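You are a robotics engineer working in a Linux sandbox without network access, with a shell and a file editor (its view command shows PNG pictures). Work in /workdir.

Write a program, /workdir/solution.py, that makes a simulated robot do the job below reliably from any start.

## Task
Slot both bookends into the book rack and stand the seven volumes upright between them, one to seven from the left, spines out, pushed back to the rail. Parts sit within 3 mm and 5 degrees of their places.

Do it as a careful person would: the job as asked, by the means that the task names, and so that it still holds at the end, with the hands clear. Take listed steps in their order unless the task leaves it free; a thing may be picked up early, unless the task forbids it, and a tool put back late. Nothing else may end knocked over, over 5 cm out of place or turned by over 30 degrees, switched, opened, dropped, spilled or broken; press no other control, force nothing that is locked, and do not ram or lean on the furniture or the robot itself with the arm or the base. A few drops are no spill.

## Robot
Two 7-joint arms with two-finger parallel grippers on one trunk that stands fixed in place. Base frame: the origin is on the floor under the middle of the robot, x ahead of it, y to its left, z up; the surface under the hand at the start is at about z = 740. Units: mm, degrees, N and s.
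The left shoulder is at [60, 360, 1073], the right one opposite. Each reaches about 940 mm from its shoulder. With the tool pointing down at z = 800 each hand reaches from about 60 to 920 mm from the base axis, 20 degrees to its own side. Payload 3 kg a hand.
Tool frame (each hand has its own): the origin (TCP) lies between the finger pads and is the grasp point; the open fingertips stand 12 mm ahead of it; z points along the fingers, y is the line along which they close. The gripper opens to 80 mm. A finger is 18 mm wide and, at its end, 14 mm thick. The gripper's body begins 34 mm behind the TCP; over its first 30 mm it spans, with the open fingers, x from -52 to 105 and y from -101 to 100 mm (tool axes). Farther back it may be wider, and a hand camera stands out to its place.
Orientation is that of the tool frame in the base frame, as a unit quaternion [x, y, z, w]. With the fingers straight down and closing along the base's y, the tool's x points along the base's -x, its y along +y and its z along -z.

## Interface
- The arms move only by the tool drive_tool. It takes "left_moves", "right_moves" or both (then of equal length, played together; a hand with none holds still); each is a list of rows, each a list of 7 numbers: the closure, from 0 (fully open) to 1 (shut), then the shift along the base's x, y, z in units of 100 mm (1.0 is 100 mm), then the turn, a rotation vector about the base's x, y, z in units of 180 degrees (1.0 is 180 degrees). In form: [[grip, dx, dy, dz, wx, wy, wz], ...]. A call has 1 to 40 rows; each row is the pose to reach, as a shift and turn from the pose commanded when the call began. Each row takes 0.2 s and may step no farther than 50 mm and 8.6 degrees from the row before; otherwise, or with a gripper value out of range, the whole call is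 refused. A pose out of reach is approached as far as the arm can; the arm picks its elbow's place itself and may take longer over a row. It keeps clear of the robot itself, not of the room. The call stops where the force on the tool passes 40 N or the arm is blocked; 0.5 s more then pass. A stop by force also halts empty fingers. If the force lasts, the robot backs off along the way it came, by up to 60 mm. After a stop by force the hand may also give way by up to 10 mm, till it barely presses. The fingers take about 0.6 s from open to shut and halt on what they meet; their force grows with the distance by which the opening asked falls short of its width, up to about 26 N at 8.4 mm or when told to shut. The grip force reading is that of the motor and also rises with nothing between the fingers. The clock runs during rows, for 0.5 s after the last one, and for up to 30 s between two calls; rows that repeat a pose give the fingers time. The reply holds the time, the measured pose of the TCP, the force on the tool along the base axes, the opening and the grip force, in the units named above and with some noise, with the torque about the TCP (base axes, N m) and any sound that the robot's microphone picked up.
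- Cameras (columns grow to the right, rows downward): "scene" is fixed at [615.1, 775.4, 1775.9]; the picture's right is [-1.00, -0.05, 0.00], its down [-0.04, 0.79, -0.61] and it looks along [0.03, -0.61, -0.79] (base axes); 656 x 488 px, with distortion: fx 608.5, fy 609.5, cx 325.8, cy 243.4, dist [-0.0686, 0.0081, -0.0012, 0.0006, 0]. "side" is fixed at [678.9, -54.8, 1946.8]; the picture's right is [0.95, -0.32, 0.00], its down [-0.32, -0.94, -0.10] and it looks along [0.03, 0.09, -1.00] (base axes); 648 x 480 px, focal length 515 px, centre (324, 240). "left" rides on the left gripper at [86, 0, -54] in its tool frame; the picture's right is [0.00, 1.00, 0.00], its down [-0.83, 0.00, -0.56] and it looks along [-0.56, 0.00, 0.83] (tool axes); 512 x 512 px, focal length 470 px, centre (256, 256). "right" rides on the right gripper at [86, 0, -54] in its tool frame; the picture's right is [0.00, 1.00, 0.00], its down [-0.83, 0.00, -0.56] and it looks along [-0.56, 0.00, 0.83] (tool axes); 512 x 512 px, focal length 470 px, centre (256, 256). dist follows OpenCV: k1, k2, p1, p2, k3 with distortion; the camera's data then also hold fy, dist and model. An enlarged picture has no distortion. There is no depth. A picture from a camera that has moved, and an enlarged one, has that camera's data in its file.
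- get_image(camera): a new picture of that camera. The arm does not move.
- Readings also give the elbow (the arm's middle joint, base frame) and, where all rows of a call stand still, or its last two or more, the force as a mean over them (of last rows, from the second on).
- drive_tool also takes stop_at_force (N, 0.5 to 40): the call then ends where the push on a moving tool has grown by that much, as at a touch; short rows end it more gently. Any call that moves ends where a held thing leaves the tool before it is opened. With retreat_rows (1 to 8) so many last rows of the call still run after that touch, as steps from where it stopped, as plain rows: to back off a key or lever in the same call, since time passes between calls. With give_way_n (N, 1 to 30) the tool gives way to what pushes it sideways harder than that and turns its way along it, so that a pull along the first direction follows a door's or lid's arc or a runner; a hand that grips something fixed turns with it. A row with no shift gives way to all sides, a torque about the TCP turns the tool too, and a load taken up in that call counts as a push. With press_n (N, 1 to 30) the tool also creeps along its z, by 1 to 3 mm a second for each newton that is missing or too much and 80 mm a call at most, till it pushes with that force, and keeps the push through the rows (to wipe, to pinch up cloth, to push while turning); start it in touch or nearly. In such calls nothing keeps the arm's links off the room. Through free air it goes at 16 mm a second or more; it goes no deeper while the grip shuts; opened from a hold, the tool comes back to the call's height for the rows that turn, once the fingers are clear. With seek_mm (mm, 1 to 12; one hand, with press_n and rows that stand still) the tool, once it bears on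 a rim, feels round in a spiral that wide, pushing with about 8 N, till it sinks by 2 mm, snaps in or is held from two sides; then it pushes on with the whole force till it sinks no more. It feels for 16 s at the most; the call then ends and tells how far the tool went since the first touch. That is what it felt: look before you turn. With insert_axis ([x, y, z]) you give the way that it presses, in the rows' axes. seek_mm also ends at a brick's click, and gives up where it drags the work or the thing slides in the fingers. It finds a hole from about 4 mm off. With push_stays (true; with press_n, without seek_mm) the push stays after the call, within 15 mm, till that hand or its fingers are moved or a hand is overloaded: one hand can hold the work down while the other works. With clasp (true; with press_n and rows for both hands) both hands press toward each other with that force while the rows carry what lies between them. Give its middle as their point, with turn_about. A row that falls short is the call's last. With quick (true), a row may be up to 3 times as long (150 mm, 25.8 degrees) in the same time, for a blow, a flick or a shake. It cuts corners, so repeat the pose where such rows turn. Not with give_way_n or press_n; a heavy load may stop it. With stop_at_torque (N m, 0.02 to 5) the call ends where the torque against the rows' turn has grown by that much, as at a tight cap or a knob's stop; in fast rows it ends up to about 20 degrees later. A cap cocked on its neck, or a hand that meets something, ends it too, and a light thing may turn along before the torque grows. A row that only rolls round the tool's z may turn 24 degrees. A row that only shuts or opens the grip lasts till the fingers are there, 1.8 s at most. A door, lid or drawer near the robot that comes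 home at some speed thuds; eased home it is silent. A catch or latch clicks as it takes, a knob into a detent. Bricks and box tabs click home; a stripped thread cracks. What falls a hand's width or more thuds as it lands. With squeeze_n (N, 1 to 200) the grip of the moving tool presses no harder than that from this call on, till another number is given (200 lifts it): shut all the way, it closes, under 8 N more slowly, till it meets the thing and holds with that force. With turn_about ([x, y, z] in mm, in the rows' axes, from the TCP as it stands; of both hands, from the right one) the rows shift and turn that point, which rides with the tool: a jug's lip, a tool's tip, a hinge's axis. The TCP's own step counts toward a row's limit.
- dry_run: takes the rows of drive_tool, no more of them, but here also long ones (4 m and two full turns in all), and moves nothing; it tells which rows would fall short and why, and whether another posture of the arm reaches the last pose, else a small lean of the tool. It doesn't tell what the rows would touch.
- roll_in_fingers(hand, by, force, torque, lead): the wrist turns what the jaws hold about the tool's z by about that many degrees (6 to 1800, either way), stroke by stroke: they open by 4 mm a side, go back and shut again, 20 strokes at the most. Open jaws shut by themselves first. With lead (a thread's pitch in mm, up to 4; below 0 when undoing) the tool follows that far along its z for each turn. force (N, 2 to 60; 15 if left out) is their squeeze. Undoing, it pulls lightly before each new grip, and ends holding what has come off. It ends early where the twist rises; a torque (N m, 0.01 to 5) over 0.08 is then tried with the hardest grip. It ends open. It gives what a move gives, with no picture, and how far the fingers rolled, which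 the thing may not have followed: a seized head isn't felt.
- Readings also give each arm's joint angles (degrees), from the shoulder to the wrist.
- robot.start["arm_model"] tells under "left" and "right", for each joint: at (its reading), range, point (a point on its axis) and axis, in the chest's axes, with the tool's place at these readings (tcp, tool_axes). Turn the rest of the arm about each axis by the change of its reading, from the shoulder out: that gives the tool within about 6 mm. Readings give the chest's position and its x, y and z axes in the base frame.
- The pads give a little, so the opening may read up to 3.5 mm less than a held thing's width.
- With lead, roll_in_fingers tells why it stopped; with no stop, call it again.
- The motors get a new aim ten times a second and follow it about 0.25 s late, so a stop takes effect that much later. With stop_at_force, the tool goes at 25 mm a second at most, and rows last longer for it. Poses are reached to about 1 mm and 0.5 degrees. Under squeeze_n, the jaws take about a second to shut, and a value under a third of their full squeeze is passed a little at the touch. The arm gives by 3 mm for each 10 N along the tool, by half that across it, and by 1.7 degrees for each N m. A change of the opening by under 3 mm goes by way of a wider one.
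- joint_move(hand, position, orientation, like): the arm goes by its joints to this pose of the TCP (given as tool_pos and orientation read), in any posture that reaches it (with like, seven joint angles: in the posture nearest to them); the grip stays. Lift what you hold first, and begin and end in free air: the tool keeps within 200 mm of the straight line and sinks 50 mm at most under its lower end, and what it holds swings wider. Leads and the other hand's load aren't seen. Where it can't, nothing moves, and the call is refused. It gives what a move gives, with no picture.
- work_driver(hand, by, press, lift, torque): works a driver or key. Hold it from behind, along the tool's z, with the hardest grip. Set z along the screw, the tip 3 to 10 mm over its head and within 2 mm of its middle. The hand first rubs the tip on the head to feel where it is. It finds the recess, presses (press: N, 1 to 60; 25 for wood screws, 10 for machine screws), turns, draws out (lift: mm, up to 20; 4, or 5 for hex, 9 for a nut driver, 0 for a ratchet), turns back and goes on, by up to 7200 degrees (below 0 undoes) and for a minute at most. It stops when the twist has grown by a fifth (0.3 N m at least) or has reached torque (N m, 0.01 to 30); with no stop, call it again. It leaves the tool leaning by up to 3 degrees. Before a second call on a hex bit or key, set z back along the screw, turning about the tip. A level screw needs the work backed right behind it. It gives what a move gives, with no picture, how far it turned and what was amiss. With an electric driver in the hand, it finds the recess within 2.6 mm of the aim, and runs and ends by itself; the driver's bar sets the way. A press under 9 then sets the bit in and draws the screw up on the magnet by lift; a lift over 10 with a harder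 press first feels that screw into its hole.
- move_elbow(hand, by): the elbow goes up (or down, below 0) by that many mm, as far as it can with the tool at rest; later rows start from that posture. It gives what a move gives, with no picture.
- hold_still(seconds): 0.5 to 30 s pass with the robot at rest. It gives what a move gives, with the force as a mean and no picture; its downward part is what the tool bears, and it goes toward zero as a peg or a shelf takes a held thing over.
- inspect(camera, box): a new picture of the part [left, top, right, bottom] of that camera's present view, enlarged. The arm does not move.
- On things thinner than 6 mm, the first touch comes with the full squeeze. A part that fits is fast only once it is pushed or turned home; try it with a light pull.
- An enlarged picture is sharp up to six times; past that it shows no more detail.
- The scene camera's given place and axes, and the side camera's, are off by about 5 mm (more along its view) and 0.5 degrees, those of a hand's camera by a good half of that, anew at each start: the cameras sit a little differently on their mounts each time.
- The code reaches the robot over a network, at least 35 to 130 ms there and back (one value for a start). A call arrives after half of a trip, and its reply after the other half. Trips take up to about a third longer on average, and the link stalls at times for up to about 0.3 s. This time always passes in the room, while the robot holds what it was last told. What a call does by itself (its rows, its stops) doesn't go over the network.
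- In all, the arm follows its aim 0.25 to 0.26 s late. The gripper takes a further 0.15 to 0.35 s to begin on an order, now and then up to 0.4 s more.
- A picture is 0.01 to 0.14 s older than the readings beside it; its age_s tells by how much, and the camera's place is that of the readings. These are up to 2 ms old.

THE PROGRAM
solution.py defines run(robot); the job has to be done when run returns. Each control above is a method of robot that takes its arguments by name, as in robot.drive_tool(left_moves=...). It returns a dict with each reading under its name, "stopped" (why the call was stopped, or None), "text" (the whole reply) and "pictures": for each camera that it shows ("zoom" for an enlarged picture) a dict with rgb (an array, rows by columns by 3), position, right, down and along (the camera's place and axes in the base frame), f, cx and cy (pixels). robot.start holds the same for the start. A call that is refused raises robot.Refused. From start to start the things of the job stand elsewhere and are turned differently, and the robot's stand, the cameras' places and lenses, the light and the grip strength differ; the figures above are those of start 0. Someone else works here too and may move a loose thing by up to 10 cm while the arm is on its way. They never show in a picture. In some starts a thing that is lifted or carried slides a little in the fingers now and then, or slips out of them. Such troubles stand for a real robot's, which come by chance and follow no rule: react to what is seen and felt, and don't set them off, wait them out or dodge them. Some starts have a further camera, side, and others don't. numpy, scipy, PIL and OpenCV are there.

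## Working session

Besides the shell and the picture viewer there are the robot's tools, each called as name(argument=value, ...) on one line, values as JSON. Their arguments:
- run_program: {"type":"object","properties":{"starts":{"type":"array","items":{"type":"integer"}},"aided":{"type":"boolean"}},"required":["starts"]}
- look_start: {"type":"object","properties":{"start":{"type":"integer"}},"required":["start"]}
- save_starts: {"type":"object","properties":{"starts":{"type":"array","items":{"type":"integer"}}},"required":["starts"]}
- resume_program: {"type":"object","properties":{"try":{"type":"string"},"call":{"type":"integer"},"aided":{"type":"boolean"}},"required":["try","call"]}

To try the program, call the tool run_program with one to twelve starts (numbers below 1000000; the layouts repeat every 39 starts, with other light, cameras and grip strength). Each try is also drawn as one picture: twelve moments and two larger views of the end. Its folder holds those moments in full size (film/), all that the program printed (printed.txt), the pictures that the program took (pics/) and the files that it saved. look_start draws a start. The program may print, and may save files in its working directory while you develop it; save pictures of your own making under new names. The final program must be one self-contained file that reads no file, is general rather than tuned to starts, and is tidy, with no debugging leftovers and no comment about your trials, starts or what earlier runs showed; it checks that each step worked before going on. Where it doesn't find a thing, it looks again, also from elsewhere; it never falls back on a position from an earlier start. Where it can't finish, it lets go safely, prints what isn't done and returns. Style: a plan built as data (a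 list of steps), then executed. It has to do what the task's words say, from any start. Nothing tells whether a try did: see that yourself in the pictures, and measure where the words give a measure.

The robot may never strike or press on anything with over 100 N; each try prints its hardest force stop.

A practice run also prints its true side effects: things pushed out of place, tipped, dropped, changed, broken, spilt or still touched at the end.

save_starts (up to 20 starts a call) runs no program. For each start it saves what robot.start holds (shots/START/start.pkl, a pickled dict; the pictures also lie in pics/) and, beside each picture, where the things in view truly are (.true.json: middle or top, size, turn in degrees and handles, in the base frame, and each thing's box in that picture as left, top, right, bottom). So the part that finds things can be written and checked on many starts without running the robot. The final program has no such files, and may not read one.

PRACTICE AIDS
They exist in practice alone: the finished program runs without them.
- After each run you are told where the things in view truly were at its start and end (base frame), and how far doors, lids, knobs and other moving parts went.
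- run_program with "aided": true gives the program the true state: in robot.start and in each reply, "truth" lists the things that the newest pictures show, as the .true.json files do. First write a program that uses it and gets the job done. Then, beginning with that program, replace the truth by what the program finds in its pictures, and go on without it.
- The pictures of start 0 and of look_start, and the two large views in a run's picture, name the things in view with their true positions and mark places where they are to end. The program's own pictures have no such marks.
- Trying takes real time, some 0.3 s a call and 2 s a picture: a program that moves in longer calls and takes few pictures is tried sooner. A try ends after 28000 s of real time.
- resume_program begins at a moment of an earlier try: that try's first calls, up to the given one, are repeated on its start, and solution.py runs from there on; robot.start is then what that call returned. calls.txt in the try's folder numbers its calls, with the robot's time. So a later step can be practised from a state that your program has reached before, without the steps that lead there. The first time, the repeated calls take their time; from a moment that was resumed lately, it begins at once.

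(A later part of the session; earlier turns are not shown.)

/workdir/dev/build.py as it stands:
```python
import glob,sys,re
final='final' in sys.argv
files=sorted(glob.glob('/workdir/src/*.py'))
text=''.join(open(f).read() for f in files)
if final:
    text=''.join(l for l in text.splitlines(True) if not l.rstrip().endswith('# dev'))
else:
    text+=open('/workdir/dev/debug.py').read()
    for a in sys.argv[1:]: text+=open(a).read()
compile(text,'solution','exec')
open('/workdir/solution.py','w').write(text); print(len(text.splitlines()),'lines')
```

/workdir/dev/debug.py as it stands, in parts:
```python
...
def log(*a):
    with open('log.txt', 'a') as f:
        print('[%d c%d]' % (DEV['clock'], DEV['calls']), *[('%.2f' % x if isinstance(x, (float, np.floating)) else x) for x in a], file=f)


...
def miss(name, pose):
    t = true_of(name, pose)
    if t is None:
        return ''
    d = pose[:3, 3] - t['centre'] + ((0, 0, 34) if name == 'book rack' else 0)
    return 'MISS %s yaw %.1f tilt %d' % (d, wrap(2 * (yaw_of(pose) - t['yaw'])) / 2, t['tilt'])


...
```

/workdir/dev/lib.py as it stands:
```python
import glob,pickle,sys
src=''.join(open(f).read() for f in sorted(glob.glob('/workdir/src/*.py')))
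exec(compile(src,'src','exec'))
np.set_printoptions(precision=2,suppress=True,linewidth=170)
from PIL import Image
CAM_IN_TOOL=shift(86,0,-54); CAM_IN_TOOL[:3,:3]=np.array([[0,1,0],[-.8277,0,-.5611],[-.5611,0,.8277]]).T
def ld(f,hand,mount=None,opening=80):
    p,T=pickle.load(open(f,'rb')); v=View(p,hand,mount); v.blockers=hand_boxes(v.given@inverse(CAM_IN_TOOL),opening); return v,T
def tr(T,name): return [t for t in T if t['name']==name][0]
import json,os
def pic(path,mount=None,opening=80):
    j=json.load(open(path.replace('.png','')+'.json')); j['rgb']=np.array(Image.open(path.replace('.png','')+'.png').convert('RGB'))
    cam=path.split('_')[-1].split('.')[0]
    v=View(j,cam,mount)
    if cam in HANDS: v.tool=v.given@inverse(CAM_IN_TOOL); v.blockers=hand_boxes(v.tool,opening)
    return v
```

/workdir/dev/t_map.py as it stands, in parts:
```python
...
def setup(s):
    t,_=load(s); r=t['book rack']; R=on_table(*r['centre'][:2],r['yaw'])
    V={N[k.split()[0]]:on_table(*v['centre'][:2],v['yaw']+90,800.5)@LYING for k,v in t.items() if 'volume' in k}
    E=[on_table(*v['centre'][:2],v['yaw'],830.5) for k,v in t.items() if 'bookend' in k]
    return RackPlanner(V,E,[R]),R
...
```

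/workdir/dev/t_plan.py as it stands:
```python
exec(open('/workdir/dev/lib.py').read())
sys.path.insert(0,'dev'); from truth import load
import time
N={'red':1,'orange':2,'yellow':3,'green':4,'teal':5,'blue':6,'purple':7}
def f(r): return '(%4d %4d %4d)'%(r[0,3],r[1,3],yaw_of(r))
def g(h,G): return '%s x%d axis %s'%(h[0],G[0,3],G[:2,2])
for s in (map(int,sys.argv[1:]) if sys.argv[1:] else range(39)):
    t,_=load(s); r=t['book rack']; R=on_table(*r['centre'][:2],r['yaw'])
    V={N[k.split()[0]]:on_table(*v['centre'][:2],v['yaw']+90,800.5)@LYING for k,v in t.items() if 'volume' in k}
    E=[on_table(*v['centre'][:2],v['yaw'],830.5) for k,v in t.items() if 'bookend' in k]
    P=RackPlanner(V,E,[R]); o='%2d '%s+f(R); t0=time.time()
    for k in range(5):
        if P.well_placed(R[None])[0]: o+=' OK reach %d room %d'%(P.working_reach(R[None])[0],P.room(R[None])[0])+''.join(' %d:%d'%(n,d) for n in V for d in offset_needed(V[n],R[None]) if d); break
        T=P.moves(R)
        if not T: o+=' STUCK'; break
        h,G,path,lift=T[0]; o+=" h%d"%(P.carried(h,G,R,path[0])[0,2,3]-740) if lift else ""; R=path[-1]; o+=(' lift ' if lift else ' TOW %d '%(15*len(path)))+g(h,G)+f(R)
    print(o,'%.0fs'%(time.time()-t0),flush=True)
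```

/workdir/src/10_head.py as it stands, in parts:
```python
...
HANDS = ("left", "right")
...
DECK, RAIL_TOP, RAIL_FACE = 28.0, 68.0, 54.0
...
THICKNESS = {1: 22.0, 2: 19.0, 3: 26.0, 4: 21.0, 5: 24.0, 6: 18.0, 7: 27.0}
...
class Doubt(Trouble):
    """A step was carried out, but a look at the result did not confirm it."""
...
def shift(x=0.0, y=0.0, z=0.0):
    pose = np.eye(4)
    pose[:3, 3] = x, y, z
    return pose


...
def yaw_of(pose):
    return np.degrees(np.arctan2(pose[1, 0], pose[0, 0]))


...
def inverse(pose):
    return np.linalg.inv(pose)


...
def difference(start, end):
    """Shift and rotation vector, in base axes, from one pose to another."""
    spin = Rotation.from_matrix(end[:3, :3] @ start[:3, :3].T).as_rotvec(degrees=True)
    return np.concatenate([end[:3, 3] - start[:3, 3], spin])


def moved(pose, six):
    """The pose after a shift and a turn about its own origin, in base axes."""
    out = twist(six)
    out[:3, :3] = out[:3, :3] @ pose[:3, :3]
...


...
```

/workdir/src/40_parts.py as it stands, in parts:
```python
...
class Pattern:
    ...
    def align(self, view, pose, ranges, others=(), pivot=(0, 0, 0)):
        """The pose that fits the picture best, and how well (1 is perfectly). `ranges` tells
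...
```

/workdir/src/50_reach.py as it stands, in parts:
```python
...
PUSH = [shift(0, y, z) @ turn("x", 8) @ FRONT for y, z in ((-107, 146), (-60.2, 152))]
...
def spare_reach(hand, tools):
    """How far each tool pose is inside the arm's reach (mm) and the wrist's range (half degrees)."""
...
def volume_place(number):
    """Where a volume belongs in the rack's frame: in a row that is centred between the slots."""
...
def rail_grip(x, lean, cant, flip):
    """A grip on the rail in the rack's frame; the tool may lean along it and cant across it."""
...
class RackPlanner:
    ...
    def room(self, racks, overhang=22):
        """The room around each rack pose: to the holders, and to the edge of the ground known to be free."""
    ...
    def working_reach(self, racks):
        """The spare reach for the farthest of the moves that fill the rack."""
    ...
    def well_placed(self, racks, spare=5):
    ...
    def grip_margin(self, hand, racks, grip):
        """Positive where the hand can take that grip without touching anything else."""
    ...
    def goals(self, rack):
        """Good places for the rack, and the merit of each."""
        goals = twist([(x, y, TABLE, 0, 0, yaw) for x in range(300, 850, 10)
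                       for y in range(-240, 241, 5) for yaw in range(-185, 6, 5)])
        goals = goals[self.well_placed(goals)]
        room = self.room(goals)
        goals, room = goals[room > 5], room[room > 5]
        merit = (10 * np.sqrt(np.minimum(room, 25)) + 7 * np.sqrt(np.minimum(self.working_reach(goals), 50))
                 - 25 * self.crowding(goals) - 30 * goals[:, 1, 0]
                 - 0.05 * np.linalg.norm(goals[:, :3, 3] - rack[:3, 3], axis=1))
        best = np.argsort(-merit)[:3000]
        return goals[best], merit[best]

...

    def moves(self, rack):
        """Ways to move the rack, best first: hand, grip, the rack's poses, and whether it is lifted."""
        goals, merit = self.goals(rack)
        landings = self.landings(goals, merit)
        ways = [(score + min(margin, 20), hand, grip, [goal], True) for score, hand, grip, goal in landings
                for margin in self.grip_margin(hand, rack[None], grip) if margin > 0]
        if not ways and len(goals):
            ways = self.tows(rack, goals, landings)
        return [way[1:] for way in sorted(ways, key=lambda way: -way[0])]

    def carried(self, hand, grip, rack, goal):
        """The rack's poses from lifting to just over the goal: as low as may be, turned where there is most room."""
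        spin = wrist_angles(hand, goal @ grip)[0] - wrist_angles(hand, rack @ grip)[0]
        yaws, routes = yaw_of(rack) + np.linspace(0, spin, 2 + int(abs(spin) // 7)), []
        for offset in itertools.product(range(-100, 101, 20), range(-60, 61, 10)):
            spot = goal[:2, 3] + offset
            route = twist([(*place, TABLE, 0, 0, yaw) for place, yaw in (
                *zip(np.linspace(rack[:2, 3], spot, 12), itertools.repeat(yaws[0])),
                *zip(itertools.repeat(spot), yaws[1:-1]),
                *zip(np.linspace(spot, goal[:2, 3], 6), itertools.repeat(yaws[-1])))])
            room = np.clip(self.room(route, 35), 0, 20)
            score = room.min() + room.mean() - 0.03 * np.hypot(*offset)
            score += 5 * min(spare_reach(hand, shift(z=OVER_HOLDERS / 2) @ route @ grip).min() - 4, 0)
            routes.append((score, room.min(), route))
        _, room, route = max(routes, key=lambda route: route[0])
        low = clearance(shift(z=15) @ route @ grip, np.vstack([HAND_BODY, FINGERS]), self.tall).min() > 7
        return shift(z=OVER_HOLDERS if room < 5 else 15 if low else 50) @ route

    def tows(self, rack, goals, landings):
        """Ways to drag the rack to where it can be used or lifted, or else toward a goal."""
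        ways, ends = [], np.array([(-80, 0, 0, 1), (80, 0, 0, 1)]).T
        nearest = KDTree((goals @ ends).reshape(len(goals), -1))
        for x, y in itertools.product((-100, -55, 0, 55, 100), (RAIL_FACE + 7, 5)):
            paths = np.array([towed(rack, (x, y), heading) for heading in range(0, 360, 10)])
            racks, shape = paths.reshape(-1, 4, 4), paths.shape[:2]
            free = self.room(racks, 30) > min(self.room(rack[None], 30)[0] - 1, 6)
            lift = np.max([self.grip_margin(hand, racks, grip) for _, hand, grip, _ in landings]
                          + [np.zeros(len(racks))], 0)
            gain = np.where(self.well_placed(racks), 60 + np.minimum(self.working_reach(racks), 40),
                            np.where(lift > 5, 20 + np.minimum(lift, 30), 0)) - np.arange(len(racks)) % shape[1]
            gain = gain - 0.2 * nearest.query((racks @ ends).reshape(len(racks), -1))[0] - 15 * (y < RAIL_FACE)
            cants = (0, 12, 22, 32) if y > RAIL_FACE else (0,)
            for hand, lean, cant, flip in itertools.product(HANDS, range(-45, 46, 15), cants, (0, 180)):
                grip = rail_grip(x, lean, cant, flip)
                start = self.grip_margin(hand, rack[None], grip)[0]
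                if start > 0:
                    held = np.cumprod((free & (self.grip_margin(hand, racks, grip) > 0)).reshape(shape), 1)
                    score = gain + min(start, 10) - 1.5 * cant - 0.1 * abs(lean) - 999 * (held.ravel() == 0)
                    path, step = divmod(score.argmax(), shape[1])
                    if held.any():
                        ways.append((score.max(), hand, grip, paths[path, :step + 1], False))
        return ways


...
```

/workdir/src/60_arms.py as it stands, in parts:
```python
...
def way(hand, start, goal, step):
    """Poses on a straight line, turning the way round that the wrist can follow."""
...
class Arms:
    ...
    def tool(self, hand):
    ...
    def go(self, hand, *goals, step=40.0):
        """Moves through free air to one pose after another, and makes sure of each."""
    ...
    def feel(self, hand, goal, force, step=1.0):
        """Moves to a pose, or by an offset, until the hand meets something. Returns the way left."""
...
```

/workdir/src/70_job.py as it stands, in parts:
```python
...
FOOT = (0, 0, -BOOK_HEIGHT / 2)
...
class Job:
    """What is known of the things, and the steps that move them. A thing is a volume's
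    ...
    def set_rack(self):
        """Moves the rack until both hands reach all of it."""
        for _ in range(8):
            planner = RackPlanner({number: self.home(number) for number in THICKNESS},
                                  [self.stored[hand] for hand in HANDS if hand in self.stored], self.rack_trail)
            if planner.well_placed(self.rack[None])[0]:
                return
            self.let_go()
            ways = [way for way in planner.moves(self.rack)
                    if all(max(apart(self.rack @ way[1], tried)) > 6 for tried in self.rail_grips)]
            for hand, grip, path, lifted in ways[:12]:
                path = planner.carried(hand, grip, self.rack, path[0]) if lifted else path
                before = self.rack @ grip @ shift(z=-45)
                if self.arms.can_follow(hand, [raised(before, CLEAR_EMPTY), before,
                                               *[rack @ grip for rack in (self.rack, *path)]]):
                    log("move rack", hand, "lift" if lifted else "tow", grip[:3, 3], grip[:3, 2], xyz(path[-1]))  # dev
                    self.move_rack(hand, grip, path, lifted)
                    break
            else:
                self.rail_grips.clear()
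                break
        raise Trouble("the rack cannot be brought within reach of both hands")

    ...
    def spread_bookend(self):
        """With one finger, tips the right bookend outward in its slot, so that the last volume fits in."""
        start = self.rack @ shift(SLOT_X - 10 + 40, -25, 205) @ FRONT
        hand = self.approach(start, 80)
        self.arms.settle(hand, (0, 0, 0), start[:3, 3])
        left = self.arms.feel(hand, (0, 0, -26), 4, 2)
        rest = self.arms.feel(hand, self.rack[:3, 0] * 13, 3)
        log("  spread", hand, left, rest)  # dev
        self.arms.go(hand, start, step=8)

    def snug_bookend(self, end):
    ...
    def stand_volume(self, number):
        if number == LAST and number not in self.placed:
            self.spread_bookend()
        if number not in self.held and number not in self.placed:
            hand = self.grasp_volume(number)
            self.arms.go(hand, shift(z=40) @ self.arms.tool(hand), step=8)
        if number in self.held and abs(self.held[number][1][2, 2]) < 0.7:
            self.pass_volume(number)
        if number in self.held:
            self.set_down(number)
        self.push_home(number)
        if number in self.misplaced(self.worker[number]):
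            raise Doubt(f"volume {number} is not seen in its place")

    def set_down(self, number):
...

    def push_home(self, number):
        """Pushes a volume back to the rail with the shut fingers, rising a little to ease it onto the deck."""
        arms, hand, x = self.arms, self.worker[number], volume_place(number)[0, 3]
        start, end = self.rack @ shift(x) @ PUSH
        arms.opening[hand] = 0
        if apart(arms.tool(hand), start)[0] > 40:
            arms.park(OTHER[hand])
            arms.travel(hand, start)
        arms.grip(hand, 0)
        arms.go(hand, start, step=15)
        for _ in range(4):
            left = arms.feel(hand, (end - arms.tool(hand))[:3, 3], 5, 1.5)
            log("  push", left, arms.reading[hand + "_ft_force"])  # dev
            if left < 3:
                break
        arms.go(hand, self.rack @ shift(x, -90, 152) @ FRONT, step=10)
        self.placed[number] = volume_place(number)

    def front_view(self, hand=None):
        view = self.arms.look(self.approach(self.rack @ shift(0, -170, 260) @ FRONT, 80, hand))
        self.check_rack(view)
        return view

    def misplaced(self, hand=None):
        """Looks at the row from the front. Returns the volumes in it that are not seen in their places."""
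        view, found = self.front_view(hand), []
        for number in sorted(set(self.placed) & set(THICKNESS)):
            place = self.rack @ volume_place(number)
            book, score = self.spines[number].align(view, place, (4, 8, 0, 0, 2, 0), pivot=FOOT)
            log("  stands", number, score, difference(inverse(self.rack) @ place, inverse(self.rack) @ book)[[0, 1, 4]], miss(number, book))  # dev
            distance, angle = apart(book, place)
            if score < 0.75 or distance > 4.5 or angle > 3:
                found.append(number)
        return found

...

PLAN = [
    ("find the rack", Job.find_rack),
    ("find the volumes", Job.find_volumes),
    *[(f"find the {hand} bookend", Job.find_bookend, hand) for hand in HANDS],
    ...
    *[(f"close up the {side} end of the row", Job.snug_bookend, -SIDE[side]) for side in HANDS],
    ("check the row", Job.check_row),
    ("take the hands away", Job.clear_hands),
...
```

```bash
cd /workdir && python - <<'EOF'
import sys; sys.path.insert(0,'dev'); from sub import sub
p='/workdir/src/50_reach.py'; s=open(p).read()
a=s.index('    def moves(self, rack):'); b=s.index('    def carried(')
s=s[:a]+'''    def moves(self, rack):
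        """Ways to move the rack, best first: hand, grip, the rack's poses, and whether it is lifted.
        Where the hand has no room to set it down at a goal, it is set down short of one and towed in."""
        goals, merit = self.goals(rack)
        if not len(goals):
            return []
        landings, ways = self.landings(goals, merit), []
        if not landings:
            ways = [way for way in self.tows(rack, goals, []) if self.well_placed(way[3][-1:])[0]]
            landings = [] if ways else self.landings(*self.approaches(goals[0]))
        ways += [(score + min(margin, 20), hand, grip, [goal], True) for score, hand, grip, goal in landings
                 for margin in self.grip_margin(hand, rack[None], grip) if margin > 0]
        return [way[1:] for way in sorted(ways or self.tows(rack, goals, landings), key=lambda way: -way[0])]

'''+s[b:]
a=s.index('    def tows(self'); 
s=s[:a]+'''    def drags(self, rack):
        """For each point of the rail, the rack's poses by heading and step when it is drawn along a line,
        and for each hand and grip there how good each of these drags is (far below zero if impossible)."""
        for x, y in itertools.product((-100, -55, 0, 55, 100), (RAIL_FACE + 7, 5)):
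            paths = np.array([towed(rack, (x, y), heading) for heading in range(0, 360, 10)])
            racks, shape, options = paths.reshape(-1, 4, 4), paths.shape[:2], []
            free = self.room(racks, 30) > min(self.room(rack[None], 30)[0] - 1, 3)
            cants = (0, 12, 22, 32) if y > RAIL_FACE else (0,)
            for hand, lean, cant, flip in itertools.product(HANDS, range(-45, 46, 15), cants, (0, 180)):
                grip = rail_grip(x, lean, cant, flip)
                start = self.grip_margin(hand, rack[None], grip)[0]
                if start > 0:
                    held = np.cumprod((free & (self.grip_margin(hand, racks, grip) > 0)).reshape(shape), 1)
                    ease = min(start, 10) - 1.5 * cant - 0.1 * abs(lean) - 15 * (y < RAIL_FACE)
                    options.append((hand, grip, ease - np.arange(shape[1]) - 999 * (held == 0)))
            if options:
                yield paths, options

    def approaches(self, goal):
        """Places from which one drag leads to the goal, and the merit of each."""
        racks, merit = map(np.concatenate, zip(*[
            (paths.reshape(-1, 4, 4), np.max([ease for _, _, ease in options], 0).ravel())
            for paths, options in self.drags(goal)]))
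        return racks[merit > -500], merit[merit > -500]

    def tows(self, rack, goals, landings):
        """Ways to drag the rack to where it can be used or lifted, or else toward a goal."""
        ways, ends = [], np.array([(-80, 0, 0, 1), (80, 0, 0, 1)]).T
        nearest = KDTree((goals @ ends).reshape(len(goals), -1))
        for paths, options in self.drags(rack):
            racks = paths.reshape(-1, 4, 4)
            lift = np.max([self.grip_margin(hand, racks, grip) for _, hand, grip, _ in landings]
                          + [np.zeros(len(racks))], 0)
            gain = np.where(self.well_placed(racks), 60 + np.minimum(self.working_reach(racks), 40),
                            np.where(lift > 5, 20 + np.minimum(lift, 30), 0))
            gain += np.minimum(self.room(racks, 30), 8) - 0.2 * nearest.query((racks @ ends).reshape(len(racks), -1))[0]
            for hand, grip, ease in options:
                score = gain + ease.ravel()
                heading, step = divmod(score.argmax(), paths.shape[1])
                if score.max() > -500:
                    ways.append((score.max(), hand, grip, paths[heading, :step + 1], False))
        return ways


def towed(rack, point, heading, step=15.0, count=14, gyration=110.0):
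    """The poses that the rack passes, sliding freely, when a point of it is drawn along a line."""
    pull, poses = step / 3 * np.array([np.cos(np.radians(heading)), np.sin(np.radians(heading))]), []
    for _ in range(3 * count):
        lever = rack[:2, :2] @ (-point[1], point[0]) / gyration
        slide = np.linalg.solve(np.eye(2) + np.outer(lever, lever), pull)
        rack = moved(rack, [*slide, 0, 0, 0, np.degrees(lever @ slide / gyration)])
        poses.append(rack)
    return poses[2::3]
'''
open(p,'w').write(s)
sub('50_reach',"goals, room = goals[room > 5], room[room > 5]","goals, room = goals[room > 4], room[room > 4]")
EOF
(OMP_NUM_THREADS=1 python dev/t_plan.py 6 &  OMP_NUM_THREADS=1 python dev/t_plan.py 14; wait)
```

```text
14 ( 871 -127  -91) TOW 90 r x100 axis [-0.26  0.51]( 826 -127 -113) TOW 60 r x0 axis [-0.26  0.2 ]( 768 -113 -117) h125 lift r x0 axis [-0.21  0.  ]( 731 -146 -158) TOW 75 r x-100 axis [-0.26  0.  ]( 659 -164 -155) OK reach 8 room 7 7:-1 3:-91 6:0 72s
 6 ( 825   20   -1) TOW 150 l x-100 axis [0.   0.37]( 688   49   14) TOW 15 l x-100 axis [0. 0.]( 681   57   11) TOW 15 l x-100 axis [0. 0.]( 692   58    8) TOW 15 l x-100 axis [0. 0.]( 681   57   11) TOW 15 l x-100 axis [0. 0.]( 692   59    8) 226s
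```

```bash
cd /workdir && cat > dev/t_six.py <<'EOF'
exec(open('/workdir/dev/t_map.py').read().split("if __name__")[0])
P,R=setup(6); G,m=P.goals(R)
print(len(G),[(g[:2,3],round(yaw_of(g))) for g in G[:8]],m[:8])
for hand in HANDS:
    print(hand,[(l,f,int(P.grip_margin(hand,R[None],rail_grip(0,l,0,f))[0]),int(spare_reach(hand,R@rail_grip(0,l,0,f)))) for l in (0,12,-12,23,-23) for f in (0,180)])
A,me=P.approaches(G[0]); print(len(A),A[:,0,3].max()); L=P.landings(A,me); print([(int(s),h,g[:2,2],r[:2,3],int(yaw_of(r))) for s,h,g,r in L])
k=np.argsort(-A[:,0,3])[:3000:150]; print([(A[i,:2,3].round(),int(yaw_of(A[i])),int(me[i])) for i in k])
EOF
python dev/t_six.py
```

```text
6 [(array([660.,  35.]), -30), (array([660.,  35.]), -25), (array([660.,  40.]), -20), (array([660.,  40.]), -25), (array([660.,  45.]), -20), (array([660.,  50.]), -15)] [50.92 49.38 44.64 40.85 37.07 26.66]
left [(0, 0, -16, -12), (0, 180, -16, -12), (12, 0, -63, -53), (12, 180, -63, -53), (-12, 0, 3, 24), (-12, 180, 3, 24), (23, 0, -112, -93), (23, 180, -99, -93), (-23, 0, -99, 50), (-23, 180, -10, 50)]
right [(0, 0, -84, -80), (0, 180, -84, -80), (12, 0, -127, -117), (12, 180, -127, -117), (-12, 0, -51, -47), (-12, 180, -51, -47), (23, 0, -172, -154), (23, 180, -99, -154), (-23, 0, -99, -22), (-23, 180, -26, -22)]
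31 715.0542517615835
[]
[(array([715.,  12.]), -28, -9)]
```

```bash
cd /workdir && python - <<'EOF'
import sys; sys.path.insert(0,'dev'); from sub import sub
sub('50_reach','''self.approaches(goals[0])''','''self.approaches(goals)''')
sub('50_reach','''    def approaches(self, goal):
        """Places from which one drag leads to the goal, and the merit of each."""
''','''    def approaches(self, goals):
        """Places from which one drag leads to a goal (the best of each bearing), and the merit of each."""
        firsts = sorted(np.unique(np.round([yaw_of(goal) for goal in goals]), return_index=True)[1])[:4]
''')
sub('50_reach','''for paths, options in self.drags(goal)]))''','''for goal in goals[firsts] for paths, options in self.drags(goal)]))''')
sub('/workdir/dev/t_six.py','approaches(G[0])','approaches(G)')
EOF
python dev/t_six.py | tail -3 | cut -c1-900
```

```text
482 731.3657430297823
[(0, 'left', array([0.39, 0.  ]), array([642.25,  10.31]), 8), (0, 'right', array([0.39, 0.  ]), array([642.25,  10.31]), 8)]
[(array([731.,  25.]), -18, -10), (array([670.,  29.]), -20, -11), (array([657.,  25.]), -3, -8), (array([647.,  33.]), -3, 6)]
```

```bash
cd /workdir && python - <<'EOF'
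import sys; sys.path.insert(0,'dev'); from sub import sub
sub('50_reach','''        ways, ends = [], np.array([(-80, 0, 0, 1), (80, 0, 0, 1)]).T
        nearest = KDTree((goals @ ends).reshape(len(goals), -1))
''','''        ways, ends = [], np.array([(-80, 0, 0, 1), (80, 0, 0, 1)]).T
        nearest = KDTree((goals @ ends).reshape(len(goals), -1))
        to_go = nearest.query((rack @ ends).ravel())[0] + 10
''')
sub('50_reach','''            gain += np.minimum(self.room(racks, 30), 8) - 0.2 * nearest.query((racks @ ends).reshape(len(racks), -1))[0]
''','''            gain += np.minimum(self.room(racks, 30), 8)
            gain -= 80 * nearest.query((racks @ ends).reshape(len(racks), -1))[0] / to_go
''')
EOF
(OMP_NUM_THREADS=1 python dev/t_plan.py 6 &  OMP_NUM_THREADS=1 python dev/t_plan.py 14 5 12 16; wait)
```

```text
14 ( 871 -127  -91) TOW 90 r x100 axis [-0.26  0.51]( 826 -127 -113) TOW 60 r x0 axis [-0.26  0.2 ]( 769 -121 -119) h15 lift r x0 axis [-0.  0.]( 709 -143 -150) TOW 60 r x-100 axis [-0.26  0.  ]( 659 -155 -159) OK reach 6 room 6 7:-23 3:-89 91s
 5 ( 839   56   19) TOW 135 l x-100 axis [0.26 0.  ]( 714   38   34) h50 lift l x0 axis [0.21 0.  ]( 700   30  -85) OK reach 60 room 26 7:50 3:-68 25s
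12 ( 841   40 -115) TOW 135 r x55 axis [-0.5   0.18]( 758  114 -139) h15 lift l x0 axis [-0.21  0.  ]( 680   35  -89) OK reach 66 room 45 24s
16 ( 833   83 -108) TOW 150 l x-55 axis [0.   0.53]( 699   59  -87) OK reach 41 room 16 3:-53 15s
 6 ( 825   20   -1) TOW 150 l x-100 axis [0.   0.37]( 688   49   14) TOW 45 l x-100 axis [0. 0.]( 648   32   18) h50 lift l x0 axis [0.39 0.  ]( 642   10    8) TOW 90 l x-100 axis [0.26 0.  ]( 660   49  -15) OK reach 18 room 4 7:61 3:73 270s
```

```bash
cd /workdir && python - <<'EOF'
import sys; sys.path.insert(0,'dev'); from sub import sub
p='/workdir/src/70_job.py'; s=open(p).read()
a=s.index('    def misplaced(self'); b=s.index('\n\nPLAN = [')
s=s[:a]+'''    def volume_error(self, number, view):
        """How far a volume is to the right of and behind its place, and its lean; far off if it isn't seen."""
        place = self.rack @ volume_place(number)
        book, score = self.spines[number].align(view, place, (4, 8, 0, 0, 2, 0), pivot=FOOT)
        log("  stands", number, score, difference(np.eye(4), inverse(place) @ book)[[0, 1, 4]], miss(number, book))  # dev
        return difference(np.eye(4), inverse(place) @ book)[[0, 1, 4]] if score > 0.75 else (0, -99, 0)

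    def check_row(self, *numbers):
        """Looks at these volumes from the front, and pushes again those that are not back at the rail."""
        for repeat in range(3):
            view = self.front_view(self.worker[numbers[-1]])
            errors = {number: self.volume_error(number, view) for number in numbers}
            proud = [number for number in numbers if errors[number][1] < -1.7]
            if not proud or repeat == 2:
                break
            for number in proud:
                self.push_home(number, 0.5 * repeat)
        amiss = [number for number in numbers if (np.abs(errors[number]) > (3.5, 3, 3)).any()]
        if amiss:
            raise Doubt(f"volumes {amiss} are not seen in their places")
'''+s[b:]
open(p,'w').write(s)
p='70_job'
sub(p,'''        if number in self.misplaced(self.worker[number]):
            raise Doubt(f"volume {number} is not seen in its place")
''','''        self.check_row(number)
''')
sub(p,"def push_home(self, number):","def push_home(self, number, deeper=0.0):")
sub(p,"start, end = self.rack @ shift(x) @ PUSH","start, end = self.rack @ shift(x, deeper) @ PUSH")
sub(p,'''        for _ in range(4):
            left = arms.feel(hand, (end - arms.tool(hand))[:3, 3], 5, 1.5)''','''        for _ in range(8):
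            left = arms.feel(hand, (end - arms.tool(hand))[:3, 3], 6, 1.5)''')
sub(p,'''            if left < 3:
                break
        arms.go(hand, self.rack @ shift(x, -90''','''            if left < 1.5:
                break
        arms.go(hand, self.rack @ shift(x, -90''')
sub(p,'("check the row", Job.check_row),','("check the row", Job.check_row, *THICKNESS),')
sub(p,'''        self.arms.go(hand, start, step=8)
        log("  snug"''','''        self.arms.go(hand, start, step=3)
        log("  snug"''')
sub(p,"def front_view(self, hand=None):","def front_view(self, hand):")
EOF
python dev/build.py; (OMP_NUM_THREADS=1 nice python dev/t_plan.py $(seq 0 5) $(seq 7 13) $(seq 15 38) > /tmp/p1.txt 2>&1 &)
```

```text
1549 lines
```

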